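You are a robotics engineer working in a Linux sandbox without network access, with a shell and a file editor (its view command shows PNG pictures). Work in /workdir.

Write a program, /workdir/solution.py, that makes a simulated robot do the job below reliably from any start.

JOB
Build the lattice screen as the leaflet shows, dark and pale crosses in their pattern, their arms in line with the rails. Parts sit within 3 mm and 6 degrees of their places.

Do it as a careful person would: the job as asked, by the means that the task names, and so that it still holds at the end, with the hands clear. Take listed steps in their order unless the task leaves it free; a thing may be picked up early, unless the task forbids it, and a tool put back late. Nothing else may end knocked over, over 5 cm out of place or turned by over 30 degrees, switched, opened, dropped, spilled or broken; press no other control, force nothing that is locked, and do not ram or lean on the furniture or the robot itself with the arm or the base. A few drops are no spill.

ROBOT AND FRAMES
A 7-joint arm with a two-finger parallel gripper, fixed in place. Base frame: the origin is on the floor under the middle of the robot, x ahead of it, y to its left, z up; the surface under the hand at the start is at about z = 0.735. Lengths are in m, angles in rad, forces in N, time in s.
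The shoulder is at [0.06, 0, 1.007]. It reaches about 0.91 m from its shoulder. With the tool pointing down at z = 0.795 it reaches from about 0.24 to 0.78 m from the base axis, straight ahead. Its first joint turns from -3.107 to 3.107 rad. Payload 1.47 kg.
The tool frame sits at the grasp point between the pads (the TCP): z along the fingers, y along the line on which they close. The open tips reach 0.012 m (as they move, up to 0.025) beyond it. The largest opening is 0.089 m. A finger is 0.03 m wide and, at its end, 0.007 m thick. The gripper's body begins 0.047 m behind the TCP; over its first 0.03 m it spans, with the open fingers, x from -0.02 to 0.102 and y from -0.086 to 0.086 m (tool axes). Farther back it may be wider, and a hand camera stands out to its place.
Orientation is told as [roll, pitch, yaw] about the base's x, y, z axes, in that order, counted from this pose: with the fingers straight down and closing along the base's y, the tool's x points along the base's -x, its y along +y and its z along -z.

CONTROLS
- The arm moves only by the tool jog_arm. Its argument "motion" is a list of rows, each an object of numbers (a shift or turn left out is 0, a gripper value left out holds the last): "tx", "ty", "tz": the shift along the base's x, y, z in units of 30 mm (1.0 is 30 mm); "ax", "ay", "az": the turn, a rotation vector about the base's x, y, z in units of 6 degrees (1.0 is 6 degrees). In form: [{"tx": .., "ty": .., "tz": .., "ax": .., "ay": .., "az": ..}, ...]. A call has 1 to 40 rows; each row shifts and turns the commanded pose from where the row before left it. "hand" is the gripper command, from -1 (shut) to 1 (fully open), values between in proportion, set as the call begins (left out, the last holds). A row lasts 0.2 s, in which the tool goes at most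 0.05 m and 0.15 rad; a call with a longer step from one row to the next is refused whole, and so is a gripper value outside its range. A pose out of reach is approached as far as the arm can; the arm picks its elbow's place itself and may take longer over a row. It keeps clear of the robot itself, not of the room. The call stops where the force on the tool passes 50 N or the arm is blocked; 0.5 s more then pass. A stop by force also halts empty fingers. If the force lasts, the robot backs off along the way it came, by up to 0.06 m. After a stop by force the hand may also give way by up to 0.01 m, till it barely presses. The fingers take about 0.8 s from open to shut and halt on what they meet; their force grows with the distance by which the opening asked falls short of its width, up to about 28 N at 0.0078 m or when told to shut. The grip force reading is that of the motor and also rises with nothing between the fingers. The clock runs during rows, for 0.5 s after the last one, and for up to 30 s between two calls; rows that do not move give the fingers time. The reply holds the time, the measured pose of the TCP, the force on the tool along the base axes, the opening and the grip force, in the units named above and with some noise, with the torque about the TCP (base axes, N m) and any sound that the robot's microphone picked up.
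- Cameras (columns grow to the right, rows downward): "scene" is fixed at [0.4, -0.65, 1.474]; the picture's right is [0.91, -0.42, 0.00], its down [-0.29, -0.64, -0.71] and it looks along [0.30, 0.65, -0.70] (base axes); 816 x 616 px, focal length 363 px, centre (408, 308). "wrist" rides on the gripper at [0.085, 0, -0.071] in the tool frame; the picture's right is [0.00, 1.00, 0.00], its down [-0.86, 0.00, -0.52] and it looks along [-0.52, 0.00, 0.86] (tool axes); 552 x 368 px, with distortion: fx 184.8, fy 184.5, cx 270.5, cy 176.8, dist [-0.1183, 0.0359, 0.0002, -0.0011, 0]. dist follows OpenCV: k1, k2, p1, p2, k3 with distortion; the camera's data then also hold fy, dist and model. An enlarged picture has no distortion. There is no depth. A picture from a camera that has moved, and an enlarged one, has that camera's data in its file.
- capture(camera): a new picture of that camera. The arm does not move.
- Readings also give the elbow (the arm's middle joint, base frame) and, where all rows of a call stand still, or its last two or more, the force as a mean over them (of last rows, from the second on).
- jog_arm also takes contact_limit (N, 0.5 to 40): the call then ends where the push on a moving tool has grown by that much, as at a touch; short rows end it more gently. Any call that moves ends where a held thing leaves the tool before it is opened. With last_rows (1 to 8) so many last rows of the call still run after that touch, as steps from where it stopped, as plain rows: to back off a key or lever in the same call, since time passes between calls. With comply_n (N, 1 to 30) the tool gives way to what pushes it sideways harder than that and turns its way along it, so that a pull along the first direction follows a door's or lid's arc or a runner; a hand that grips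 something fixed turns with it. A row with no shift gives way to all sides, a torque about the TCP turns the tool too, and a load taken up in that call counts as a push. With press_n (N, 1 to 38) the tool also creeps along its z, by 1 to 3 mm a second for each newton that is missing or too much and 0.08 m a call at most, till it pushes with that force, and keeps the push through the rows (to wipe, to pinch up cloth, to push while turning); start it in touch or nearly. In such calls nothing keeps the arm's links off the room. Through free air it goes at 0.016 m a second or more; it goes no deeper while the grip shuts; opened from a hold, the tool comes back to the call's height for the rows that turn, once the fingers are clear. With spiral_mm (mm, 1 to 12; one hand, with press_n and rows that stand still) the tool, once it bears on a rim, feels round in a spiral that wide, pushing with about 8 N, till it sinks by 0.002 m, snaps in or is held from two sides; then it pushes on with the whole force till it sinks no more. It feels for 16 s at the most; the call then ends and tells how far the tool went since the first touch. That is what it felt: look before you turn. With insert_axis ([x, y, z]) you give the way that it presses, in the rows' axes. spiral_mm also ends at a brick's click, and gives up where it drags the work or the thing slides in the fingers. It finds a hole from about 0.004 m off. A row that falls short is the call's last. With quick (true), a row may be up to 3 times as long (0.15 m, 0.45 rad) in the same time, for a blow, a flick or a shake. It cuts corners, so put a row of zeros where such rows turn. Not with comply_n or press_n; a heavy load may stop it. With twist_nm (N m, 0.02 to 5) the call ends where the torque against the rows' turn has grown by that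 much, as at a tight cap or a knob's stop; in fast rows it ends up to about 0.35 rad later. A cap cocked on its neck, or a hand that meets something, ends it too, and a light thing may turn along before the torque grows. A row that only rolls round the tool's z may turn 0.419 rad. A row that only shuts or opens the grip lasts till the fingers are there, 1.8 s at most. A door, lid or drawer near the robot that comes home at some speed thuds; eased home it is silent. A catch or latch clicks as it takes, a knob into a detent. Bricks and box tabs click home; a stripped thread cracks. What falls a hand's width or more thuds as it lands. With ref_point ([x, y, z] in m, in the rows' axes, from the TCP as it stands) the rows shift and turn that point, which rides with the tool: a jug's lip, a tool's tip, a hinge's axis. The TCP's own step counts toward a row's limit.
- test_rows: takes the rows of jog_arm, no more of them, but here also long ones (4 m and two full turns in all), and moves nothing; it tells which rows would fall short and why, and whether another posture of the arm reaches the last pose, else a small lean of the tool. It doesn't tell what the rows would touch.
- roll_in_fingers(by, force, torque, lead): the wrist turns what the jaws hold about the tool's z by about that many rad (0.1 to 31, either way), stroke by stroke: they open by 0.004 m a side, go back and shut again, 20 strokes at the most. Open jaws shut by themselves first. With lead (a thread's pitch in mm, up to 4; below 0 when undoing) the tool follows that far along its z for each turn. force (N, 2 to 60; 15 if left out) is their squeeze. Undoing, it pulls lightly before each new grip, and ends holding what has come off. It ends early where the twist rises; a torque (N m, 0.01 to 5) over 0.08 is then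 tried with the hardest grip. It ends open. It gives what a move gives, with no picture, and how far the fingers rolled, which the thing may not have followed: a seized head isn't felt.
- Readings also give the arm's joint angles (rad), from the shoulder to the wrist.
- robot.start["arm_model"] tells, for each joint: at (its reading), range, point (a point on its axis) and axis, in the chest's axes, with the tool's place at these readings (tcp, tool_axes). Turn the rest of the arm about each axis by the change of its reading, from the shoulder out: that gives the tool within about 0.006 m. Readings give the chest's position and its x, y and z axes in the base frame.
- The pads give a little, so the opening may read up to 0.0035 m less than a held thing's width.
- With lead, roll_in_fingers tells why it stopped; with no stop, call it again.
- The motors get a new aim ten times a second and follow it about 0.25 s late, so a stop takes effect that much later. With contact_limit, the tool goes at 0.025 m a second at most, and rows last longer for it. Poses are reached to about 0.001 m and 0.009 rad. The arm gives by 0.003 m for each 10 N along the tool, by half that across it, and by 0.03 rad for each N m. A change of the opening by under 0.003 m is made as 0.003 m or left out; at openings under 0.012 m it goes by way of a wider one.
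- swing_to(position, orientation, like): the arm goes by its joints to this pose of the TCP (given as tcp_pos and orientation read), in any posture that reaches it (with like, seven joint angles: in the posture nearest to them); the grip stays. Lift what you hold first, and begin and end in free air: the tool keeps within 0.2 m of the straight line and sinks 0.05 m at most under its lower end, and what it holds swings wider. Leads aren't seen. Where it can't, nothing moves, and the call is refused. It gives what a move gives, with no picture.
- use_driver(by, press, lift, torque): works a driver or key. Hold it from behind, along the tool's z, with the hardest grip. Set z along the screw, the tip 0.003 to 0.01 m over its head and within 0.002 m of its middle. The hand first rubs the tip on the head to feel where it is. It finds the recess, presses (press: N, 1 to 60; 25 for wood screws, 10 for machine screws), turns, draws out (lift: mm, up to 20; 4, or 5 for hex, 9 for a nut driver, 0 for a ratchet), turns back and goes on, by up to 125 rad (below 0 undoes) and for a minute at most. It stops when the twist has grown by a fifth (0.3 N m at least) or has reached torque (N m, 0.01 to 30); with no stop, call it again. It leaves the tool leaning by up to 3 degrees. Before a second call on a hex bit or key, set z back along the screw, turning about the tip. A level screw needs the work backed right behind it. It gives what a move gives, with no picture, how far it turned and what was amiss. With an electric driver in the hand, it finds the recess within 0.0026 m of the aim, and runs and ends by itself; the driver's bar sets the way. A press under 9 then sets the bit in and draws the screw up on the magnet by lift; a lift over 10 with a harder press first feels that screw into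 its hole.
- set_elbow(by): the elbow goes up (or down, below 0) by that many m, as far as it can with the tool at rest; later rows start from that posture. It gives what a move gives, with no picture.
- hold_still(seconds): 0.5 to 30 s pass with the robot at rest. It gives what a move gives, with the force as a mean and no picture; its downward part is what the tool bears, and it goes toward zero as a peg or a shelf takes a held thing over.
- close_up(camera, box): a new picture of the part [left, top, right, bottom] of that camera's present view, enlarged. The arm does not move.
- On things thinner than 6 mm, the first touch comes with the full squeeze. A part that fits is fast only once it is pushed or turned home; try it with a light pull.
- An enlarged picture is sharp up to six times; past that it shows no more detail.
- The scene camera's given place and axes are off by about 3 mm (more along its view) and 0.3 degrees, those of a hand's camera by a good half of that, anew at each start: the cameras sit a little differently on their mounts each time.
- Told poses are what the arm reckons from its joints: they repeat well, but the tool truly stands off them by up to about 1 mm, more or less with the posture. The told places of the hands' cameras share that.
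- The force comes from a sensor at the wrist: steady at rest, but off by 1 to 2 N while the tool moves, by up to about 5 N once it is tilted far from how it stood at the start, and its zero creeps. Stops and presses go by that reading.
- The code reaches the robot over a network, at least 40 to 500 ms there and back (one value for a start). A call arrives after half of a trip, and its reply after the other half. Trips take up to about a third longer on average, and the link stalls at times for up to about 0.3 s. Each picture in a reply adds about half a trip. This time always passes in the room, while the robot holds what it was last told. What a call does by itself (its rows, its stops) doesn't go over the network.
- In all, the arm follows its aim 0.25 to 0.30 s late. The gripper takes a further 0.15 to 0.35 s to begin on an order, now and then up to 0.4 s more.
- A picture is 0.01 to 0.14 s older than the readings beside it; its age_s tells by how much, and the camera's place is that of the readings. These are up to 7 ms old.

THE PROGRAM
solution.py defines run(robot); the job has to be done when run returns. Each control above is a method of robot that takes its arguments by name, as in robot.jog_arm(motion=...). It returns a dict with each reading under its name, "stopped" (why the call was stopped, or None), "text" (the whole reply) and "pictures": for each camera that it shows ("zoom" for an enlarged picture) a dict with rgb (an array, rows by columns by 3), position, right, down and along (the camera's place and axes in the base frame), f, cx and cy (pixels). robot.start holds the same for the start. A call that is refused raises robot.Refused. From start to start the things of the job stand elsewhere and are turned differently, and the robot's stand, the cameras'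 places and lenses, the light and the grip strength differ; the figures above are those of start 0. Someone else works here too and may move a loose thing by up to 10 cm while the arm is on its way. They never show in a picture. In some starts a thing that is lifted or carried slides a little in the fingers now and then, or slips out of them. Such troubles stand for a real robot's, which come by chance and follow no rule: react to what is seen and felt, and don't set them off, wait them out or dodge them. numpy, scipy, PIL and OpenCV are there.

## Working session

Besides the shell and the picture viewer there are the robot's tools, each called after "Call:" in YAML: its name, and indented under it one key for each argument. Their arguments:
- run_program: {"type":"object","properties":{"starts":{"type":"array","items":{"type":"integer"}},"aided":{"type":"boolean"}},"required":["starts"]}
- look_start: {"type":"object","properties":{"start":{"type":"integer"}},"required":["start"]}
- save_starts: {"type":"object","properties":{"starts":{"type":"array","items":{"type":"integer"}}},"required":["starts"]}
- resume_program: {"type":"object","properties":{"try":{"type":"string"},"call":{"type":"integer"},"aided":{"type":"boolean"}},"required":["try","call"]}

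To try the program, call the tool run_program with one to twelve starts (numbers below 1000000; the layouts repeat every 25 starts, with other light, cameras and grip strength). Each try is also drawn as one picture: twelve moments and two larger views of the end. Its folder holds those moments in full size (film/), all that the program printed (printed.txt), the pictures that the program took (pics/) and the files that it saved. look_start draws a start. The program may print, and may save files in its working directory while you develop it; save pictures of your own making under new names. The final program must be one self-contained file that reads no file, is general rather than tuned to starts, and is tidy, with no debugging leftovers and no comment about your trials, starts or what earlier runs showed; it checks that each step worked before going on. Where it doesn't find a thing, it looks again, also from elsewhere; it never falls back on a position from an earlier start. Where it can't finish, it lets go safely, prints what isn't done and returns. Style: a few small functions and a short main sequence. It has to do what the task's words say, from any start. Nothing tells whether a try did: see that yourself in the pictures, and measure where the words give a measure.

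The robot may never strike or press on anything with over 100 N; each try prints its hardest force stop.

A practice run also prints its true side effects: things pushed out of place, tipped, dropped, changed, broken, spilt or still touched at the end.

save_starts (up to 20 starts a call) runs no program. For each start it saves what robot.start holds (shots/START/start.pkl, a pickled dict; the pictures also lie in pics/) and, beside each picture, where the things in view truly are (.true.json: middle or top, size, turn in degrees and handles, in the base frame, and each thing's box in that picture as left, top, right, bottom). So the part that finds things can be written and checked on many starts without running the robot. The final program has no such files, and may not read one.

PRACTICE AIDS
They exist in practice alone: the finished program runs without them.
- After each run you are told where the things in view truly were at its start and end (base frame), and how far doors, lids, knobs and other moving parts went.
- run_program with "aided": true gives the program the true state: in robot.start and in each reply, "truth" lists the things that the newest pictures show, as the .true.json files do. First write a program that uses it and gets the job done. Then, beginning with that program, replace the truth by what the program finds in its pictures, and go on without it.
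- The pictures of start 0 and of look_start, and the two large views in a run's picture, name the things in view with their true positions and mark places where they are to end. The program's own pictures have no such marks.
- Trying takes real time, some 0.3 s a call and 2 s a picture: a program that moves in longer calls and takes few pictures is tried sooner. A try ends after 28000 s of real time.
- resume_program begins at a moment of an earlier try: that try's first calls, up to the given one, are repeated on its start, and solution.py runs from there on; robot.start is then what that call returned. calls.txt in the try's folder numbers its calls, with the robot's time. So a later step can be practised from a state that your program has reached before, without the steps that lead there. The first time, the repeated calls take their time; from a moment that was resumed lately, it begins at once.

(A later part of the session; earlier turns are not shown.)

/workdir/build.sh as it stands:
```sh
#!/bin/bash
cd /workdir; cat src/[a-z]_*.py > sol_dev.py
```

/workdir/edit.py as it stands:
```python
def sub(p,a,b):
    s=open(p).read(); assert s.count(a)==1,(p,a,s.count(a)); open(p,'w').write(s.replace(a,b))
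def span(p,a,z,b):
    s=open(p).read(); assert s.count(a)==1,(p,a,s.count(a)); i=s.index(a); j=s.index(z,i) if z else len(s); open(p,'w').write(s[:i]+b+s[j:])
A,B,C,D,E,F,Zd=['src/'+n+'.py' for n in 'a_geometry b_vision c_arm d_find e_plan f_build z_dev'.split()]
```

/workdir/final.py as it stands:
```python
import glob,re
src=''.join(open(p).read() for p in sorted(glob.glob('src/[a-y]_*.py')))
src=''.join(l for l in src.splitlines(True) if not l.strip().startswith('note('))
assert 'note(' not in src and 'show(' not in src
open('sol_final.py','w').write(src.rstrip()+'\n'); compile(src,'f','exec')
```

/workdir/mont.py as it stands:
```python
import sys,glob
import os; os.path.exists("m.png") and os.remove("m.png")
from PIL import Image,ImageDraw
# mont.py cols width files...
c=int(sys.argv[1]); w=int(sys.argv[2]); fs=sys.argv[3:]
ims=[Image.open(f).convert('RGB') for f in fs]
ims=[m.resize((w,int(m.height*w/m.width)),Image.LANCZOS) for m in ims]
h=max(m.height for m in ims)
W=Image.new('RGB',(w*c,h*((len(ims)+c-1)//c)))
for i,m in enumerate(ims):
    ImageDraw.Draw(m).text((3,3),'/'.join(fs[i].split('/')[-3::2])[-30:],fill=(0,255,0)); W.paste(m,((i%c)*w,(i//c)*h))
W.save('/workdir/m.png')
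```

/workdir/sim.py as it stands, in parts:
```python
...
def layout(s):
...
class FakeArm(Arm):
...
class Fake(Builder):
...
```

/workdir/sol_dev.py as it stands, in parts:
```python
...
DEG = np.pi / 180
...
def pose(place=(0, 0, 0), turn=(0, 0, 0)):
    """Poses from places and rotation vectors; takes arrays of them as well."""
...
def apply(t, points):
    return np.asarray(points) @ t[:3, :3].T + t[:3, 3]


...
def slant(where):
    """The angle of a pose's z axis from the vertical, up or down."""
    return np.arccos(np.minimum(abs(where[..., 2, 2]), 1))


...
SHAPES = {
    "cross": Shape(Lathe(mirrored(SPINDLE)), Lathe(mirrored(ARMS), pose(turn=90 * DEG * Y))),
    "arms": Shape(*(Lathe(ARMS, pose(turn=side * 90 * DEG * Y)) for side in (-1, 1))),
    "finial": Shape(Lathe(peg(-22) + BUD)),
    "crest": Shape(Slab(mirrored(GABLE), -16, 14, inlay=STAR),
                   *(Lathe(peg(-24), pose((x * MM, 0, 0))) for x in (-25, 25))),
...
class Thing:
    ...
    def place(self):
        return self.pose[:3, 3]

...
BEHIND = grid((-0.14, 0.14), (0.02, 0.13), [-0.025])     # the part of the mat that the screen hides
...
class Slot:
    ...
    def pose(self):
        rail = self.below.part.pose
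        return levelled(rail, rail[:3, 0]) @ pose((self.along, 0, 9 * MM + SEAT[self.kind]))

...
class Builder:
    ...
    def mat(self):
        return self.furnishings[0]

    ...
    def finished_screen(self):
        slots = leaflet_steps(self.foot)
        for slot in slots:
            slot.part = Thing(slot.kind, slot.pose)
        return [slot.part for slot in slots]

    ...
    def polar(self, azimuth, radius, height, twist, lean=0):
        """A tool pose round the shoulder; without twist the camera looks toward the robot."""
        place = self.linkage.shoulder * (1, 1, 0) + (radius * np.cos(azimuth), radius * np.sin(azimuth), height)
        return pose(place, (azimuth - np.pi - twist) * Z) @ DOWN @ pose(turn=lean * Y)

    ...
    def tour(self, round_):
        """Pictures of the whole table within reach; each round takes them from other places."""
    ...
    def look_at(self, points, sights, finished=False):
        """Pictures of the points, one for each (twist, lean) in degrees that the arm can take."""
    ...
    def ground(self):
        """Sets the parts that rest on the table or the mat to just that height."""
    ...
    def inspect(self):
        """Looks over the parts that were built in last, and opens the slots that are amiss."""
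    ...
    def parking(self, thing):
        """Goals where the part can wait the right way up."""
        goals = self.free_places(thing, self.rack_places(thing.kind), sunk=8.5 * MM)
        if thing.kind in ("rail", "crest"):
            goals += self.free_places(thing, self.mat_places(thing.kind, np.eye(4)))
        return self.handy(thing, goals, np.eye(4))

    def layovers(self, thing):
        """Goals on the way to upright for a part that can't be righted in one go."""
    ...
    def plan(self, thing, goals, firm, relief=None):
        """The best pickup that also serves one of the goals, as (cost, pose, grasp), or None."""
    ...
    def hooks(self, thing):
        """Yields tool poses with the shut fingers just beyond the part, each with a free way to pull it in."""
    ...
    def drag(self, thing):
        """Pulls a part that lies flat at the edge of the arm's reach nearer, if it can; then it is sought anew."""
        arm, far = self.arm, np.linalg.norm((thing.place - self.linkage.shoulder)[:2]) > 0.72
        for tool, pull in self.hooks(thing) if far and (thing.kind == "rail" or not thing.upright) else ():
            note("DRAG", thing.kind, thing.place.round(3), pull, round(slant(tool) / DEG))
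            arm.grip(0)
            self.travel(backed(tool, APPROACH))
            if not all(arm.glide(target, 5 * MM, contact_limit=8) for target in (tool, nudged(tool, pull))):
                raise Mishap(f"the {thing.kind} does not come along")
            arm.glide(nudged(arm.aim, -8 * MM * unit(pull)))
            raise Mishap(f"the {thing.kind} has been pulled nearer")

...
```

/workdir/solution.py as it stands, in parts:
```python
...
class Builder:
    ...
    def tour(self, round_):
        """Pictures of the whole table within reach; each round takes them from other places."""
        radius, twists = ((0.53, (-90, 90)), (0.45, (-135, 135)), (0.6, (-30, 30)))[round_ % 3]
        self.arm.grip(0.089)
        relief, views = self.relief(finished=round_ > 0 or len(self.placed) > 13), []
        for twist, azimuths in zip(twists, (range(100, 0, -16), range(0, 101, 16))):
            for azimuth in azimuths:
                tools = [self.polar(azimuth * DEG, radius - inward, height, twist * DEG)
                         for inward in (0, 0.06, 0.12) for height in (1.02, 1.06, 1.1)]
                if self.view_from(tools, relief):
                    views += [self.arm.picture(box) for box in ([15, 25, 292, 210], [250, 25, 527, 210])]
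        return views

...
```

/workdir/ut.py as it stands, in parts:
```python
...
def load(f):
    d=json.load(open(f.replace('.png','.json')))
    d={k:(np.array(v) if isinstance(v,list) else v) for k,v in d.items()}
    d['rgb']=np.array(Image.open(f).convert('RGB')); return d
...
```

```bash
cd /workdir; grep -E "CAN|DRAG|MISHAP" runs/028_*/log.txt | cut -c1-150; grep -A8 DRAG runs/028_start3017/log.txt | cut -c1-130; cat > /tmp/e.py <<'E'
from edit import *
sub(F,'''        """Pulls a part that lies flat at the edge of the arm's reach nearer, if it can; then it is sought anew."""
''','''        """Pulls a part from the edge of the arm's reach nearer, if it can; then it has to be sought anew."""
''')
sub(F,'''(thing.kind == "rail" or not thing.upright) else ():''','''(thing.kind in ("rail", "crest") or not thing.upright) else ():''')
E
PYTHONPATH=.:$PYTHONPATH python /tmp/e.py; ./build.sh; cat > t_edge.py <<'E'
import sim
from sim import *
np.set_printoptions(suppress=True,precision=3)
S.note=lambda *a:None
L=pickle.load(open('lay17.pkl','rb'))[:1]; sim.layout=lambda s:L
for kind,rest,name in eval(sys.argv[1]):
    for r in (0.78,0.82,0.85):
        row=[]
        for a in ((0,) if (kind,name)==('finial','up') else (0,20,45,70,90)+(180,)*(kind=='finial')):
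            b=Fake(17); az=72*DEG
            T=pose((0.06+r*np.cos(az),r*np.sin(az),b.mat.place[2]-apply(rest,SHAPES[kind].skin)[:,2].min()),(az+np.pi/2+a*DEG)*Z)@rest
            t=Thing(kind,T); b.loose=[t]; b.ground()
            row.append('P' if b.plan(t,b.parking(t),False) else 'L' if b.plan(t,b.layovers(t),False) else 'H' if next(b.hooks(t),None) else '-')
        print(kind,name,r,*row,flush=True)
E
(OMP_NUM_THREADS=1 timeout 500 python t_edge.py "[('cross',np.eye(4),'up'),('cross',LYING,'lying'),('finial',np.eye(4),'up'),('finial',LYING,'lying')]" > a.txt 2>&1 &  OMP_NUM_THREADS=1 timeout 500 python t_edge.py "[('crest',np.eye(4),'up'),('rail',np.eye(4),'up'),('crest',LYING,'lying')]" > b.txt 2>&1; wait); cat a.txt b.txt; cat > t_rs.py <<'E'
from sim import *
for s in range(18):
    L=layout(s); print(s,*[f"{k}:{np.hypot(T[0,3]-0.06,T[1,3]):.3f}/{slant(T)/DEG:.0f}" for k,T,d in L if np.hypot(T[0,3]-0.06,T[1,3])>0.77])
E
python t_rs.py
```

```text
runs/028_start3014/log.txt:153 CAN True
runs/028_start3014/log.txt:153 DRAG rail [0.838 0.087 0.754] [-0.0671671  -0.03337035 -0.        ] 25
runs/028_start3014/log.txt:153 MISHAP the rail has been pulled nearer 
runs/028_start3014/log.txt:194 CAN True
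runs/028_start3017/log.txt:77 CAN False
runs/028_start3017/log.txt:87 DRAG rail [0.319 0.804 0.75 ] [ 0.00206445 -0.05496124 -0.        ] 40
runs/028_start3017/log.txt:87 MISHAP the rail has been pulled nearer 
runs/028_start3017/log.txt:128 CAN False
87 DRAG rail [0.319 0.804 0.75 ] [ 0.00206445 -0.05496124 -0.        ] 40
87     189.3 [0.2685, 0.6424, 0.8194] [0.0, 0.003, -0.789] F [0.2, 1.0, -0.2] gap 0.0 j 0.319 -0.965 None
87     193.4 [0.2488, 0.7945, 0.8171] [0.0, 0.702, -1.527] F [0.2, 1.1, 0.6] gap 0.0 j 0.33 -0.414 None
87     194.3 [0.2488, 0.7944, 0.8172] [0.0, 0.7, -1.527] F [0.2, 1.1, 0.6] gap 0.0 j 0.33 -0.414 None
87     197.6 [0.2471, 0.8294, 0.7748] [0.0, 0.7, -1.527] F [0.3, 0.9, 0.3] gap 0.0 j 0.309 -0.417 None
87     200.7 [0.2494, 0.7747, 0.7761] [0.0, 0.702, -1.527] F [0.3, 1.7, 1.4] gap 0.0 j 0.349 -0.442 None
87     201.8 [0.249, 0.7822, 0.7747] [0.0, 0.7, -1.527] F [0.3, 1.0, 0.4] gap 0.0 j 0.342 -0.436 None
87 MISHAP the rail has been pulled nearer 
87     203.4 [0.2509, 0.762, 0.7984] [0.0, 0.702, -1.527] F [0.2, 1.1, 0.4] gap 0.0 j 0.363 -0.44 None
cross up 0.78 P P P P P
cross up 0.82 P P P P P
cross up 0.85 P P P P P
cross lying 0.78 P P P L L
cross lying 0.82 P P P L L
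cross lying 0.85 P P P L -
finial up 0.78 P
finial up 0.82 P
finial up 0.85 P
finial lying 0.78 L L L L L L
finial lying 0.82 L L L L L L
finial lying 0.85 - L - L - -
crest up 0.78 P P P P P
crest up 0.82 P P P P P
crest up 0.85 - P P P P
rail up 0.78 P P P P P
rail up 0.82 H P P P P
rail up 0.85 - H P P P
crest lying 0.78 H H L L L
crest lying 0.82 H H H L L
crest lying 0.85 - H H - -
0
1 finial:0.829/1 rail:0.811/2 crest:0.826/1
2
3 rail:0.771/1
4 rail:0.829/0
5
6 finial:0.828/0 rail:0.817/0
7 rail:0.787/1
8 rail:0.786/2 rail:0.771/5
9 rail:0.784/1 rail:0.806/8
10 finial:0.777/90
11
12
13 cross:0.798/0 rail:0.798/1 cross:0.783/90
14 cross:0.842/0 rail:0.781/2
15
16
17 rail:0.843/0
```

```bash
cd /workdir; cat > t_tour.py <<'E'
from sim import *
S.note=lambda *a:None
FakeArm.picture=lambda self,box:None
for s in eval(sys.argv[1]):
    for n in (3,14,16):
        b=Fake(s); b.arm.tool=b.arm.aim=b.polar(1.2,0.45,1.08,-90*DEG)
        for sl,t in zip(b.slots[:n],b.finished_screen()): sl.part=t
        out=[]
        try:
            b.inspect()
            for r in range(3):
                out.append(len(b.tour(r)))
                if r==1: out.append(len(b.look_at(apply(b.foot.pose,BEHIND),[(30,15),(0,15),(-30,15)],finished=True)))
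        except Mishap as m: out.append(m)
        print(s,n,out,flush=True)
E
(OMP_NUM_THREADS=1 timeout 550 python t_tour.py "[2,6,8,17]" > a.txt 2>&1 &  OMP_NUM_THREADS=1 timeout 550 python t_tour.py "[0,1,3,11]" > b.txt 2>&1; wait); cat a.txt b.txt
```

```text
2 3 [28, 28, 3, 28]
2 14 [28, 28, 3, 28]
2 16 [28, 28, 3, 28]
6 3 [28, 28, 3, 28]
6 14 [28, 28, 3, 28]
6 16 [28, 28, 3, 28]
8 3 [28, 28, 3, 28]
8 14 [28, 28, 3, 28]
8 16 [28, 28, 3, 28]
17 3 [28, 28, 3, 28]
17 14 [28, 28, 3, 28]
17 16 [28, 28, 3, 28]
0 3 [28, 28, 3, 28]
0 14 [28, 28, 3, 28]
0 16 [28, 28, 3, 28]
1 3 [28, 28, 2, 28]
1 14 [28, 28, 2, 28]
1 16 [28, 28, 2, 28]
3 3 [28, 28, 3, 28]
3 14 [28, 28, 3, 28]
3 16 [28, 28, 3, 28]
11 3 [28, 28, 3, 28]
11 14 [28, 28, 3, 28]
11 16 [28, 28, 3, 28]
```

```bash
cd /workdir; cat > /tmp/e.py <<'E'
from edit import *
sub(F,'''        relief, views = self.relief(finished=round_ > 0 or len(self.placed) > 13), []
''','''        # A part that has been lost sight of may stand on the screen, as high as the hand goes here.
        relief, views = self.relief(finished=len(self.placed) > (0 if round_ else 13)), []
''')
E
PYTHONPATH=.:$PYTHONPATH python /tmp/e.py; ./build.sh; python final.py; cp sol_final.py solution.py; rm -rf src_v11; cp -r src src_v11; awk 'length>120' solution.py; python -c "import solution"; wc -l solution.py; grep -n "#" solution.py | cut -c1-150; grep -n -E "open\(|pickle|imwrite|getcwd" solution.py; python -m pyflakes solution.py 2>&1 | head; OMP_NUM_THREADS=1 timeout 400 python sim.py "[17]"
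```

```text
1823 solution.py
21:# ---------------------------------------------------------------- poses
95:# ---------------------------------------------------------------- shapes
160:        for side in (-1, 1):    # with so short a normal, the inlay doesn't count at grazing sights
254:# ---------------------------------------------------------------- hand
287:# ---------------------------------------------------------------- pictures
300:    mount = np.eye(4)       # how the camera truly sits, against its told place
529:# ---------------------------------------------------------------- arm
534:    MAST = (-0.115, 0.164)      # the upright pole on the robot's pedestal
670:# ---------------------------------------------------------------- finding things
682:# How things may rest on a flat top, or lean on something: kind, height of the middle in mm, and poses.
729:    attempts: tuple = ()    # the tool poses of earlier attempts at it
730:    pinches: tuple = ()     # makeshift grasps for it as it now lies
791:        # Its middle may be right while it leans some other way.
824:    def merit(result):      # a long part that is held by its middle seldom turns
835:# ---------------------------------------------------------------- planning
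926:    # width, then the choices of touch, turn, lean, pitch, roll and (depth, aside)
1090:    best, fewest = None, 16     # from the edge of the arm's reach, the first few steps may have to be strained
1110:# ---------------------------------------------------------------- the job
1113:# The fixed furnishings of the work mat, as they stand round the screen's foot.
1119:BEHIND = grid((-0.14, 0.14), (0.02, 0.13), [-0.025])     # the part of the mat that the screen hides
1186:        self.vanished = []      # things that a close look did not find where they had been seen
1187:        self.wary = True        # false once nothing but the last resorts is left to get at a part
1191:    # ---- what is where
1249:    # ---- getting about
1302:        # A part that has been lost sight of may stand on the screen, as high as the hand goes here.
1326:    # ---- looking for things
1353:        if not self.slots:      # they stay where they are if the foot is moved later on
1380:            if thing.kind == "finial":      # it is the same all round, and its grasps count from a level x axis
1390:            thing = copy.copy(slot.part)    # while it is in order, the closer look from before holds
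1426:        if thing.sureness < 1.1 and thing.kind in ("rail", "crest"):    # it may be perched on a peg
1455:    # ---- handling parts
1476:        if way.rolled:      # the part tips as the fingers shut, and must not press on the screen then
1512:            # A peg has caught on the rim of its hole: shake it in.
1525:        # The crest can't be made out against a rail of the same wood, so it waits beside it.
1534:            if bearer:      # the aim leans toward the foot's plumb line, so that the pegs' play doesn't add up
1597:        if thing.kind == "rail":        # let go at a slant, it drops on its broad side
1603:        if thing.kind == "cross":       # it lies with its arms level, or with one of them touching
1606:        if thing.kind == "crest":       # laid over an end of the top rail, it can be taken by its faces
1819:        except Exception as mishap:     # whatever went wrong, the hand is freed and all is looked at anew
python3.13: No module named pyflakes
17 80s open 0  | cro0/22>P0/22 fin1/14>P0/14 cre0/4>P0/22 rai1/2>S0/8 cro1/4>S0/14 rai15/4>S15/8 cro1/22>S0/14 cro1/14>S0/14 cro*1/8>P0/8 cro*45/4>P45/14 rai*25/2>P15/4 rai0/8>S0/8 cre0/14>S0/4 fin0/14>S0/8 fin1/14>S0/8
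```

Call:
run_program:
  starts: [18,19,20,21,22,23]

```text
start 18: the program ran to its end; ended at 1259 s after 652 calls; force stops 0; side effects: none; picture: runs/029_start18/film.png
truly, at the start (base frame, m): dark turned cross middle [0.274, 0.32, 0.778], turned -77.0 degrees; pale turned cross middle [0.535, 0.195, 0.762], turned 146.0 degrees; pale turned cross middle [0.414, 0.221, 0.778], turned -139.0 degrees; dark turned cross middle [0.058, 0.543, 0.778], turned 22.0 degrees; lattice rail middle [0.208, 0.648, 0.753], turned 137.0 degrees; pale turned cross middle [0.637, 0.05, 0.778], turned -169.0 degrees; dark turned cross middle [0.129, 0.61, 0.778], turned 148.0 degrees; dark turned cross middle [0.228, 0.472, 0.778], turned -121.0 degrees; pale turned cross middle [0.372, 0.266, 0.778], turned 138.0 degrees; lattice rail middle [0.348, 0.692, 0.753], turned -128.0 degrees; dark turned cross middle [0.339, 0.344, 0.778], turned 105.0 degrees; pale turned cross middle [0.799, 0.07, 0.745], turned -13.0 degrees; pale turned cross middle [0.583, 0.134, 0.778], turned -111.0 degrees; dark turned cross middle [0.344, 0.513, 0.778], turned -176.0 degrees; lattice rail middle [0.659, 0.221, 0.753], turned -45.0 degrees; arched crest middle [0.765, 0.299, 0.768], turned -178.0 degrees
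truly, at the end (base frame, m): dark turned cross middle [0.489, 0.391, 0.874], turned -45.0 degrees; pale turned cross middle [0.454, 0.426, 0.804], turned 135.0 degrees; pale turned cross middle [0.418, 0.461, 0.874], turned 135.0 degrees; dark turned cross middle [0.525, 0.355, 0.944], turned -45.0 degrees; lattice rail middle [0.472, 0.408, 0.909], turned 135.0 degrees; pale turned cross middle [0.525, 0.355, 0.874], turned 135.0 degrees; dark turned cross middle [0.418, 0.461, 0.944], turned 135.0 degrees; dark turned cross middle [0.454, 0.426, 0.874], turned -45.0 degrees; pale turned cross middle [0.489, 0.391, 0.804], turned 135.0 degrees; lattice rail middle [0.471, 0.408, 0.979], turned -45.0 degrees; dark turned cross middle [0.525, 0.355, 0.804], turned 135.0 degrees; pale turned cross middle [0.489, 0.391, 0.944], turned -45.0 degrees; pale turned cross middle [0.454, 0.426, 0.944], turned -45.0 degrees; dark turned cross middle [0.419, 0.461, 0.804], turned 135.0 degrees; lattice rail middle [0.472, 0.408, 0.839], turned -45.0 degrees; arched crest middle [0.471, 0.408, 1.004], turned 135.0 degrees
The screen is built.

start 19: the program ran to its end; ended at 1154 s after 669 calls; force stops 0; side effects: none; picture: runs/029_start19/film.png
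truly, at the start (base frame, m): dark turned cross middle [0.268, 0.415, 0.778], turned -92.0 degrees; pale turned cross middle [0.254, 0.354, 0.778], turned 152.0 degrees; pale turned cross middle [0.377, 0.317, 0.763], turned 127.0 degrees; dark turned cross middle [-0.008, 0.598, 0.778], turned -22.0 degrees; lattice rail middle [0.103, 0.774, 0.753], turned -73.0 degrees; pale turned cross middle [0.531, 0.175, 0.778], turned 28.0 degrees; dark turned cross middle [0.087, 0.507, 0.754], turned -59.0 degrees; dark turned cross middle [-0.017, 0.696, 0.769], turned 155.0 degrees; pale turned cross middle [0.467, 0.138, 0.778], turned -30.0 degrees; lattice rail middle [0.249, 0.793, 0.753], turned 137.0 degrees; dark turned cross middle [0.074, 0.627, 0.778], turned -61.0 degrees; pale turned cross middle [0.475, 0.284, 0.782], turned -45.0 degrees; pale turned cross middle [0.59, 0.21, 0.778], turned -111.0 degrees; dark turned cross middle [0.18, 0.442, 0.778], turned -12.0 degrees; lattice rail middle [0.575, 0.333, 0.753], turned -54.0 degrees; arched crest middle [0.679, 0.443, 0.768], turned -3.0 degrees
truly, at the end (base frame, m): dark turned cross middle [0.313, 0.567, 0.804], turned -45.0 degrees; pale turned cross middle [0.383, 0.496, 0.944], turned 135.0 degrees; pale turned cross middle [0.348, 0.532, 0.804], turned 135.0 degrees; dark turned cross middle [0.419, 0.461, 0.804], turned -45.0 degrees; lattice rail middle [0.365, 0.514, 0.909], turned -45.0 degrees; pale turned cross middle [0.312, 0.567, 0.874], turned -45.0 degrees; dark turned cross middle [0.418, 0.461, 0.944], turned 135.0 degrees; dark turned cross middle [0.312, 0.567, 0.944], turned 135.0 degrees; pale turned cross middle [0.419, 0.461, 0.874], turned -45.0 degrees; lattice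 rail middle [0.365, 0.514, 0.979], turned 135.0 degrees; dark turned cross middle [0.383, 0.496, 0.874], turned -45.0 degrees; pale turned cross middle [0.383, 0.496, 0.804], turned -45.0 degrees; pale turned cross middle [0.348, 0.532, 0.944], turned -45.0 degrees; dark turned cross middle [0.348, 0.532, 0.874], turned -45.0 degrees; lattice rail middle [0.366, 0.514, 0.839], turned -45.0 degrees; arched crest middle [0.365, 0.514, 1.004], turned -45.0 degrees
The screen is built.

start 20: the program ran to its end; ended at 1989 s after 1033 calls; force stops 0; side effects: none; picture: runs/029_start20/film.png
truly, at the start (base frame, m): dark turned cross middle [0.057, 0.425, 0.778], turned -34.0 degrees; pale turned cross middle [0.237, 0.368, 0.778], turned 147.0 degrees; pale turned cross middle [0.13, 0.321, 0.778], turned -41.0 degrees; dark turned cross middle [0.251, 0.277, 0.778], turned -67.0 degrees; lattice rail middle [0.042, 0.652, 0.753], turned 143.0 degrees; pale turned cross middle [0.75, 0.252, 0.745], turned 128.0 degrees; dark turned cross middle [-0.089, 0.597, 0.778], turned 1.0 degrees; dark turned cross middle [-0.045, 0.502, 0.778], turned -73.0 degrees; pale turned cross middle [0.465, 0.066, 0.778], turned -48.0 degrees; lattice rail middle [0.157, 0.68, 0.753], turned -45.0 degrees; dark turned cross middle [0.153, 0.401, 0.778], turned -170.0 degrees; pale turned cross middle [0.374, 0.286, 0.778], turned 71.0 degrees; pale turned cross middle [0.499, 0.192, 0.761], turned 135.0 degrees; dark turned cross middle [-0.036, 0.591, 0.762], turned 142.0 degrees; lattice rail middle [0.482, 0.256, 0.753], turned -45.0 degrees; arched crest middle [0.55, 0.259, 0.768], turned 141.0 degrees
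truly, at the end (base frame, m): dark turned cross middle [0.277, 0.461, 0.874], turned -44.0 degrees; pale turned cross middle [0.312, 0.426, 0.804], turned 135.0 degrees; pale turned cross middle [0.242, 0.497, 0.874], turned -44.0 degrees; dark turned cross middle [0.348, 0.391, 0.804], turned -45.0 degrees; lattice rail middle [0.295, 0.444, 0.839], turned 135.0 degrees; pale turned cross middle [0.278, 0.461, 0.944], turned -45.0 degrees; dark turned cross middle [0.243, 0.497, 0.944], turned -44.0 degrees; dark turned cross middle [0.313, 0.426, 0.874], turned -45.0 degrees; pale turned cross middle [0.348, 0.391, 0.874], turned -44.0 degrees; lattice rail middle [0.295, 0.443, 0.909], turned -45.0 degrees; dark turned cross middle [0.242, 0.497, 0.804], turned 135.0 degrees; pale turned cross middle [0.277, 0.461, 0.804], turned 135.0 degrees; pale turned cross middle [0.313, 0.426, 0.944], turned 135.0 degrees; dark turned cross middle [0.348, 0.39, 0.944], turned -45.0 degrees; lattice rail middle [0.295, 0.443, 0.979], turned -45.0 degrees; arched crest middle [0.296, 0.443, 1.004], turned 135.0 degrees
Looking again: the cross has slipped
The screen is built.

start 21: the program ran to its end; ended at 1447 s after 737 calls; force stops 0; side effects: none; picture: runs/029_start21/film.png
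truly, at the start (base frame, m): dark turned cross middle [0.27, 0.3, 0.778], turned -39.0 degrees; pale turned cross middle [0.336, 0.261, 0.778], turned -80.0 degrees; pale turned cross middle [0.477, 0.284, 0.754], turned 138.0 degrees; dark turned cross middle [0.172, 0.484, 0.778], turned 45.0 degrees; lattice rail middle [0.178, 0.631, 0.753], turned -45.0 degrees; pale turned cross middle [0.488, 0.079, 0.778], turned 109.0 degrees; dark turned cross middle [0.141, 0.488, 0.758], turned -177.0 degrees; dark turned cross middle [0.215, 0.407, 0.778], turned -1.0 degrees; pale turned cross middle [0.347, 0.343, 0.778], turned 99.0 degrees; lattice rail middle [0.246, 0.694, 0.753], turned -33.0 degrees; dark turned cross middle [0.103, 0.455, 0.778], turned 90.0 degrees; pale turned cross middle [0.714, 0.277, 0.778], turned -94.0 degrees; pale turned cross middle [0.644, 0.089, 0.745], turned -112.0 degrees; dark turned cross middle [-0.038, 0.644, 0.745], turned 50.0 degrees; lattice rail middle [0.567, 0.264, 0.753], turned -48.0 degrees; arched crest middle [0.361, 0.567, 0.768], turned 124.0 degrees
truly, at the end (base frame, m): dark turned cross middle [0.312, 0.496, 0.944], turned -45.0 degrees; pale turned cross middle [0.383, 0.426, 0.804], turned -45.0 degrees; pale turned cross middle [0.312, 0.496, 0.874], turned 135.0 degrees; dark turned cross middle [0.348, 0.461, 0.874], turned 135.0 degrees; lattice rail middle [0.365, 0.443, 0.839], turned -45.0 degrees; pale turned cross middle [0.419, 0.391, 0.874], turned 135.0 degrees; dark turned cross middle [0.383, 0.426, 0.874], turned 135.0 degrees; dark turned cross middle [0.312, 0.497, 0.804], turned -45.0 degrees; pale turned cross middle [0.348, 0.461, 0.804], turned 135.0 degrees; lattice rail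 middle [0.365, 0.444, 0.979], turned -45.0 degrees; dark turned cross middle [0.419, 0.39, 0.804], turned 135.0 degrees; pale turned cross middle [0.348, 0.461, 0.944], turned -45.0 degrees; pale turned cross middle [0.383, 0.426, 0.944], turned -45.0 degrees; dark turned cross middle [0.419, 0.391, 0.944], turned -45.0 degrees; lattice rail middle [0.365, 0.443, 0.909], turned -45.0 degrees; arched crest middle [0.365, 0.443, 1.004], turned 135.0 degrees
The screen is built.

start 22: the program ran to its end; ended at 1199 s after 716 calls; force stops 0; side effects: none; picture: runs/029_start22/film.png
truly, at the start (base frame, m): dark turned cross middle [0.188, 0.52, 0.778], turned 107.0 degrees; pale turned cross middle [0.242, 0.474, 0.778], turned -55.0 degrees; pale turned cross middle [0.345, 0.307, 0.778], turned -141.0 degrees; dark turned cross middle [0.13, 0.474, 0.778], turned 133.0 degrees; lattice rail middle [0.178, 0.701, 0.753], turned -45.0 degrees; pale turned cross middle [0.501, 0.143, 0.778], turned -156.0 degrees; dark turned cross middle [0.136, 0.677, 0.778], turned 134.0 degrees; dark turned cross middle [0.074, 0.523, 0.778], turned -20.0 degrees; pale turned cross middle [0.318, 0.371, 0.778], turned -143.0 degrees; lattice rail middle [0.228, 0.751, 0.753], turned -45.0 degrees; dark turned cross middle [0.076, 0.653, 0.778], turned -120.0 degrees; pale turned cross middle [0.475, 0.323, 0.778], turned -41.0 degrees; pale turned cross middle [0.564, 0.188, 0.778], turned 131.0 degrees; dark turned cross middle [0.043, 0.711, 0.778], turned 146.0 degrees; lattice rail middle [0.553, 0.327, 0.753], turned -45.0 degrees; arched crest middle [0.688, 0.431, 0.768], turned -40.0 degrees
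truly, at the end (base frame, m): dark turned cross middle [0.312, 0.568, 0.804], turned 135.0 degrees; pale turned cross middle [0.348, 0.532, 0.804], turned -46.0 degrees; pale turned cross middle [0.418, 0.462, 0.874], turned 135.0 degrees; dark turned cross middle [0.348, 0.532, 0.874], turned 135.0 degrees; lattice rail middle [0.366, 0.515, 0.909], turned -45.0 degrees; pale turned cross middle [0.348, 0.532, 0.944], turned 135.0 degrees; dark turned cross middle [0.419, 0.462, 0.944], turned 135.0 degrees; dark turned cross middle [0.418, 0.461, 0.804], turned -45.0 degrees; pale turned cross middle [0.313, 0.568, 0.874], turned 135.0 degrees; lattice rail middle [0.366, 0.514, 0.979], turned -45.0 degrees; dark turned cross middle [0.313, 0.567, 0.944], turned -45.0 degrees; pale turned cross middle [0.383, 0.497, 0.804], turned -45.0 degrees; pale turned cross middle [0.383, 0.497, 0.944], turned 135.0 degrees; dark turned cross middle [0.383, 0.497, 0.874], turned 135.0 degrees; lattice rail middle [0.366, 0.515, 0.839], turned -45.0 degrees; arched crest middle [0.366, 0.514, 1.004], turned -45.0 degrees
Looking again: the rail is not where it was
The screen is built.

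start 23: the program ran to its end; ended at 1064 s after 634 calls; force stops 0; side effects: none; picture: runs/029_start23/film.png
truly, at the start (base frame, m): dark turned cross middle [0.252, 0.383, 0.778], turned 149.0 degrees; pale turned cross middle [0.288, 0.245, 0.778], turned -136.0 degrees; pale turned cross middle [0.311, 0.18, 0.778], turned 88.0 degrees; dark turned cross middle [-0.038, 0.518, 0.778], turned 157.0 degrees; lattice rail middle [0.178, 0.56, 0.753], turned -45.0 degrees; pale turned cross middle [0.474, 0.005, 0.778], turned -1.0 degrees; dark turned cross middle [0.168, 0.502, 0.778], turned -49.0 degrees; dark turned cross middle [0.119, 0.47, 0.761], turned 135.0 degrees; pale turned cross middle [0.217, 0.329, 0.778], turned 135.0 degrees; lattice rail middle [0.254, 0.696, 0.753], turned -176.0 degrees; dark turned cross middle [0.225, 0.266, 0.778], turned -54.0 degrees; pale turned cross middle [0.371, 0.125, 0.778], turned 20.0 degrees; pale turned cross middle [0.559, 0.101, 0.778], turned 22.0 degrees; dark turned cross middle [-0.007, 0.615, 0.745], turned -131.0 degrees; lattice rail middle [0.553, 0.185, 0.753], turned -45.0 degrees; arched crest middle [0.643, 0.292, 0.768], turned -161.0 degrees
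truly, at the end (base frame, m): dark turned cross middle [0.313, 0.426, 0.804], turned 135.0 degrees; pale turned cross middle [0.348, 0.39, 0.804], turned 135.0 degrees; pale turned cross middle [0.312, 0.426, 0.874], turned 135.0 degrees; dark turned cross middle [0.312, 0.425, 0.944], turned 135.0 degrees; lattice rail middle [0.366, 0.373, 0.839], turned -45.0 degrees; pale turned cross middle [0.347, 0.39, 0.944], turned -44.0 degrees; dark turned cross middle [0.419, 0.32, 0.804], turned -45.0 degrees; dark turned cross middle [0.383, 0.355, 0.874], turned 135.0 degrees; pale turned cross middle [0.383, 0.355, 0.804], turned 135.0 degrees; lattice rail middle [0.366, 0.373, 0.979], turned 136.0 degrees; dark turned cross middle [0.348, 0.391, 0.874], turned -45.0 degrees; pale turned cross middle [0.419, 0.32, 0.874], turned -45.0 degrees; pale turned cross middle [0.383, 0.356, 0.944], turned -44.0 degrees; dark turned cross middle [0.419, 0.321, 0.944], turned 136.0 degrees; lattice rail middle [0.365, 0.373, 0.909], turned -44.0 degrees; arched crest middle [0.366, 0.373, 1.004], turned 136.0 degrees
The screen is built.
```

```bash
cd /workdir; cmp solution.py sol_final.py && echo same; cat > last.sh <<'E'
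F=""; for d in runs/$1_start*; do F="$F $(ls $d/pics/*_zoom.png | sort -t/ -k4 -n | tail -2 | tr '\n' ' ')"; done; python mont.py 4 420 $F
E
bash last.sh 029
```

```text
same
```

View /workdir/m.png

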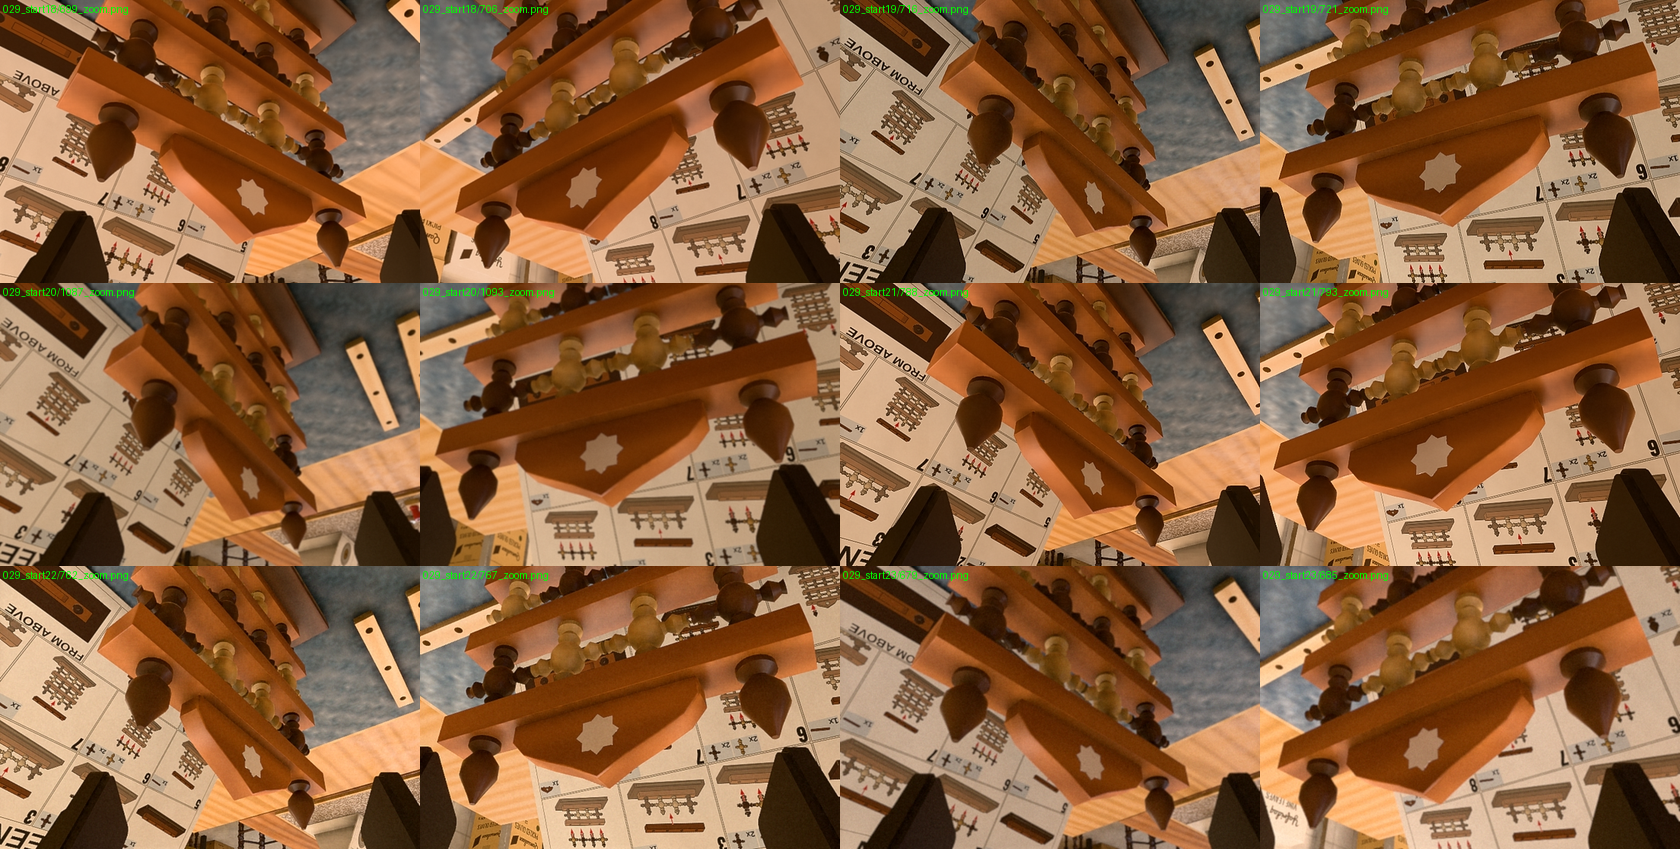

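Call:
run_program:
  starts: [24,40,42,63]

```text
start 24: the program ran to its end; ended at 1054 s after 626 calls; force stops 0; side effects: none; picture: runs/030_start24/film.png
truly, at the start (base frame, m): dark turned cross middle [0.369, 0.376, 0.778], turned 128.0 degrees; pale turned cross middle [0.292, 0.411, 0.778], turned -18.0 degrees; pale turned cross middle [0.621, 0.311, 0.778], turned 134.0 degrees; dark turned cross middle [0.309, 0.482, 0.778], turned 114.0 degrees; lattice rail middle [0.319, 0.631, 0.753], turned -45.0 degrees; pale turned cross middle [0.622, 0.06, 0.778], turned -109.0 degrees; dark turned cross middle [0.141, 0.571, 0.778], turned 134.0 degrees; dark turned cross middle [0.397, 0.431, 0.778], turned -154.0 degrees; pale turned cross middle [0.48, 0.199, 0.778], turned -28.0 degrees; lattice rail middle [0.34, 0.764, 0.753], turned -179.0 degrees; dark turned cross middle [0.247, 0.54, 0.778], turned -8.0 degrees; pale turned cross middle [0.684, 0.104, 0.778], turned -92.0 degrees; pale turned cross middle [0.462, 0.299, 0.778], turned 117.0 degrees; dark turned cross middle [0.218, 0.438, 0.778], turned -22.0 degrees; lattice rail middle [0.734, 0.19, 0.753], turned 149.0 degrees; arched crest middle [0.841, 0.32, 0.768], turned 17.0 degrees
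truly, at the end (base frame, m): dark turned cross middle [0.489, 0.462, 0.874], turned 135.0 degrees; pale turned cross middle [0.525, 0.426, 0.804], turned -45.0 degrees; pale turned cross middle [0.489, 0.462, 0.944], turned 135.0 degrees; dark turned cross middle [0.56, 0.391, 0.804], turned 135.0 degrees; lattice rail middle [0.507, 0.444, 0.839], turned -45.0 degrees; pale turned cross middle [0.56, 0.391, 0.874], turned -45.0 degrees; dark turned cross middle [0.525, 0.426, 0.874], turned 135.0 degrees; dark turned cross middle [0.454, 0.497, 0.804], turned 135.0 degrees; pale turned cross middle [0.524, 0.426, 0.944], turned -45.0 degrees; lattice rail middle [0.507, 0.444, 0.979], turned 135.0 degrees; dark turned cross middle [0.56, 0.391, 0.944], turned -45.0 degrees; pale turned cross middle [0.454, 0.497, 0.874], turned -45.0 degrees; pale turned cross middle [0.489, 0.461, 0.804], turned 135.0 degrees; dark turned cross middle [0.455, 0.497, 0.944], turned -45.0 degrees; lattice rail middle [0.507, 0.444, 0.909], turned 135.0 degrees; arched crest middle [0.507, 0.444, 1.004], turned -45.0 degrees
The screen is built.

start 40: the program ran to its end; ended at 1144 s after 658 calls; force stops 0; side effects: none; picture: runs/030_start40/film.png
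truly, at the start (base frame, m): dark turned cross middle [0.242, 0.421, 0.778], turned -64.0 degrees; pale turned cross middle [0.448, 0.079, 0.778], turned -180.0 degrees; pale turned cross middle [0.465, 0.169, 0.778], turned 128.0 degrees; dark turned cross middle [0.055, 0.503, 0.778], turned -61.0 degrees; lattice rail middle [0.162, 0.667, 0.753], turned 142.0 degrees; pale turned cross middle [0.334, 0.368, 0.778], turned -63.0 degrees; dark turned cross middle [0.1, 0.419, 0.778], turned -56.0 degrees; dark turned cross middle [0.292, 0.286, 0.778], turned -40.0 degrees; pale turned cross middle [0.511, 0.318, 0.778], turned -138.0 degrees; lattice rail middle [0.202, 0.738, 0.753], turned -42.0 degrees; dark turned cross middle [0.136, 0.594, 0.778], turned 51.0 degrees; pale turned cross middle [0.209, 0.368, 0.778], turned 95.0 degrees; pale turned cross middle [0.712, 0.162, 0.745], turned 36.0 degrees; dark turned cross middle [0.013, 0.638, 0.778], turned 7.0 degrees; lattice rail middle [0.564, 0.182, 0.753], turned 137.0 degrees; arched crest middle [0.662, 0.332, 0.768], turned 151.0 degrees
truly, at the end (base frame, m): dark turned cross middle [0.312, 0.497, 0.804], turned -45.0 degrees; pale turned cross middle [0.348, 0.462, 0.944], turned 135.0 degrees; pale turned cross middle [0.419, 0.391, 0.874], turned 135.0 degrees; dark turned cross middle [0.419, 0.391, 0.944], turned -45.0 degrees; lattice rail middle [0.366, 0.443, 0.839], turned 135.0 degrees; pale turned cross middle [0.348, 0.461, 0.804], turned -45.0 degrees; dark turned cross middle [0.383, 0.426, 0.874], turned -45.0 degrees; dark turned cross middle [0.419, 0.39, 0.804], turned -45.0 degrees; pale turned cross middle [0.383, 0.426, 0.804], turned -44.0 degrees; lattice rail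 middle [0.366, 0.444, 0.909], turned -45.0 degrees; dark turned cross middle [0.348, 0.461, 0.874], turned 135.0 degrees; pale turned cross middle [0.313, 0.497, 0.874], turned 136.0 degrees; pale turned cross middle [0.384, 0.426, 0.944], turned -45.0 degrees; dark turned cross middle [0.313, 0.497, 0.944], turned -45.0 degrees; lattice rail middle [0.366, 0.444, 0.979], turned 135.0 degrees; arched crest middle [0.366, 0.444, 1.004], turned 135.0 degrees
The screen is built.

start 42: the program ran to its end; ended at 1254 s after 768 calls; force stops 0; side effects: none; picture: runs/030_start42/film.png
truly, at the start (base frame, m): dark turned cross middle [0.262, 0.403, 0.778], turned 152.0 degrees; pale turned cross middle [0.396, 0.396, 0.778], turned -170.0 degrees; pale turned cross middle [0.467, 0.209, 0.778], turned -143.0 degrees; dark turned cross middle [0.046, 0.651, 0.745], turned 15.0 degrees; lattice rail middle [0.213, 0.716, 0.753], turned -60.0 degrees; pale turned cross middle [0.599, 0.094, 0.778], turned 116.0 degrees; dark turned cross middle [0.226, 0.552, 0.778], turned -121.0 degrees; dark turned cross middle [0.304, 0.446, 0.778], turned -153.0 degrees; pale turned cross middle [0.479, 0.311, 0.778], turned 117.0 degrees; lattice rail middle [0.319, 0.803, 0.753], turned -179.0 degrees; dark turned cross middle [0.332, 0.4, 0.778], turned -127.0 degrees; pale turned cross middle [0.39, 0.286, 0.778], turned 130.0 degrees; pale turned cross middle [0.635, 0.235, 0.778], turned -47.0 degrees; dark turned cross middle [0.362, 0.612, 0.778], turned -139.0 degrees; lattice rail middle [0.659, 0.291, 0.753], turned -45.0 degrees; arched crest middle [0.658, 0.353, 0.768], turned 127.0 degrees
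truly, at the end (base frame, m): dark turned cross middle [0.419, 0.533, 0.944], turned 135.0 degrees; pale turned cross middle [0.454, 0.496, 0.804], turned 135.0 degrees; pale turned cross middle [0.524, 0.426, 0.874], turned 134.0 degrees; dark turned cross middle [0.524, 0.426, 0.944], turned -45.0 degrees; lattice rail middle [0.471, 0.479, 0.909], turned -45.0 degrees; pale turned cross middle [0.418, 0.532, 0.874], turned 135.0 degrees; dark turned cross middle [0.524, 0.426, 0.804], turned -46.0 degrees; dark turned cross middle [0.454, 0.497, 0.874], turned 135.0 degrees; pale turned cross middle [0.489, 0.461, 0.944], turned 135.0 degrees; lattice rail middle [0.472, 0.479, 0.979], turned 135.0 degrees; dark turned cross middle [0.489, 0.461, 0.874], turned -45.0 degrees; pale turned cross middle [0.453, 0.497, 0.944], turned 135.0 degrees; pale turned cross middle [0.489, 0.461, 0.804], turned -45.0 degrees; dark turned cross middle [0.418, 0.532, 0.804], turned 135.0 degrees; lattice rail middle [0.471, 0.479, 0.839], turned -45.0 degrees; arched crest middle [0.471, 0.479, 1.004], turned 135.0 degrees
Looking again: the rail has been pulled nearer
The screen is built.

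start 63: the program ran to its end; ended at 1417 s after 736 calls; force stops 0; side effects: none; picture: runs/030_start63/film.png
truly, at the start (base frame, m): dark turned cross middle [0.146, 0.688, 0.762], turned -32.0 degrees; pale turned cross middle [0.301, 0.436, 0.778], turned 92.0 degrees; pale turned cross middle [0.267, 0.319, 0.778], turned 111.0 degrees; dark turned cross middle [0.085, 0.544, 0.778], turned -110.0 degrees; lattice rail middle [0.178, 0.701, 0.753], turned -45.0 degrees; pale turned cross middle [0.52, 0.151, 0.778], turned -77.0 degrees; dark turned cross middle [-0.003, 0.781, 0.745], turned -127.0 degrees; dark turned cross middle [0.183, 0.415, 0.778], turned -17.0 degrees; pale turned cross middle [0.257, 0.402, 0.778], turned 140.0 degrees; lattice rail middle [0.25, 0.774, 0.753], turned -42.0 degrees; dark turned cross middle [0.266, 0.502, 0.778], turned 134.0 degrees; pale turned cross middle [0.699, 0.339, 0.778], turned -147.0 degrees; pale turned cross middle [0.386, 0.378, 0.778], turned 147.0 degrees; dark turned cross middle [0.085, 0.798, 0.769], turned -156.0 degrees; lattice rail middle [0.552, 0.296, 0.753], turned -44.0 degrees; arched crest middle [0.581, 0.362, 0.768], turned -34.0 degrees
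truly, at the end (base frame, m): dark turned cross middle [0.419, 0.461, 0.804], turned -45.0 degrees; pale turned cross middle [0.383, 0.497, 0.804], turned 136.0 degrees; pale turned cross middle [0.348, 0.532, 0.944], turned 135.0 degrees; dark turned cross middle [0.383, 0.497, 0.874], turned -45.0 degrees; lattice rail middle [0.366, 0.515, 0.839], turned -45.0 degrees; pale turned cross middle [0.419, 0.462, 0.874], turned -45.0 degrees; dark turned cross middle [0.418, 0.461, 0.944], turned -45.0 degrees; dark turned cross middle [0.348, 0.532, 0.874], turned -44.0 degrees; pale turned cross middle [0.312, 0.568, 0.874], turned 135.0 degrees; lattice rail middle [0.366, 0.514, 0.979], turned -45.0 degrees; dark turned cross middle [0.313, 0.568, 0.804], turned 135.0 degrees; pale turned cross middle [0.383, 0.496, 0.944], turned -45.0 degrees; pale turned cross middle [0.348, 0.532, 0.804], turned 135.0 degrees; dark turned cross middle [0.313, 0.567, 0.944], turned 135.0 degrees; lattice rail middle [0.366, 0.514, 0.909], turned -45.0 degrees; arched crest middle [0.366, 0.514, 1.004], turned -45.0 degrees
The screen is built.
```

```bash
cd /workdir; bash last.sh 030; cmp solution.py runs/030_start24/solution.py && cmp solution.py runs/029_start18/solution.py && echo "same file in all ten tries"; tail -18 solution.py; head -20 solution.py
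```

```text
same file in all ten tries
        arm.glide(backed(arm.tool, 30 * MM), 8 * MM)
        arm.glide(nudged(arm.tool, 20 * MM * Z))


def run(robot):
    builder, setbacks = Builder(robot), []
    while setbacks.count(len(builder.placed)) < 8:
        try:
            builder.survey()
            builder.build()
            builder.withdraw()
            print("The screen is built.")
            return
        except Exception as mishap:     # whatever went wrong, the hand is freed and all is looked at anew
            print("Looking again:", mishap)
            setbacks.append(len(builder.placed))
            builder.recover()
    print("Not done:", ", ".join(map(str, builder.open_slots())) or "the screen")
"""Builds the lattice screen of the leaflet from the loose parts on the table.

Parts are found by matching their outlines in pictures of the hand camera. Poses
are 4x4 matrices in the robot's base frame; lengths are in metres.
"""
import copy
import functools
import itertools
from contextlib import suppress
from dataclasses import dataclass

import cv2
import numpy as np
from scipy.spatial.transform import Rotation

MM = 0.001
DEG = np.pi / 180
X, Y, Z = np.eye(3)
```

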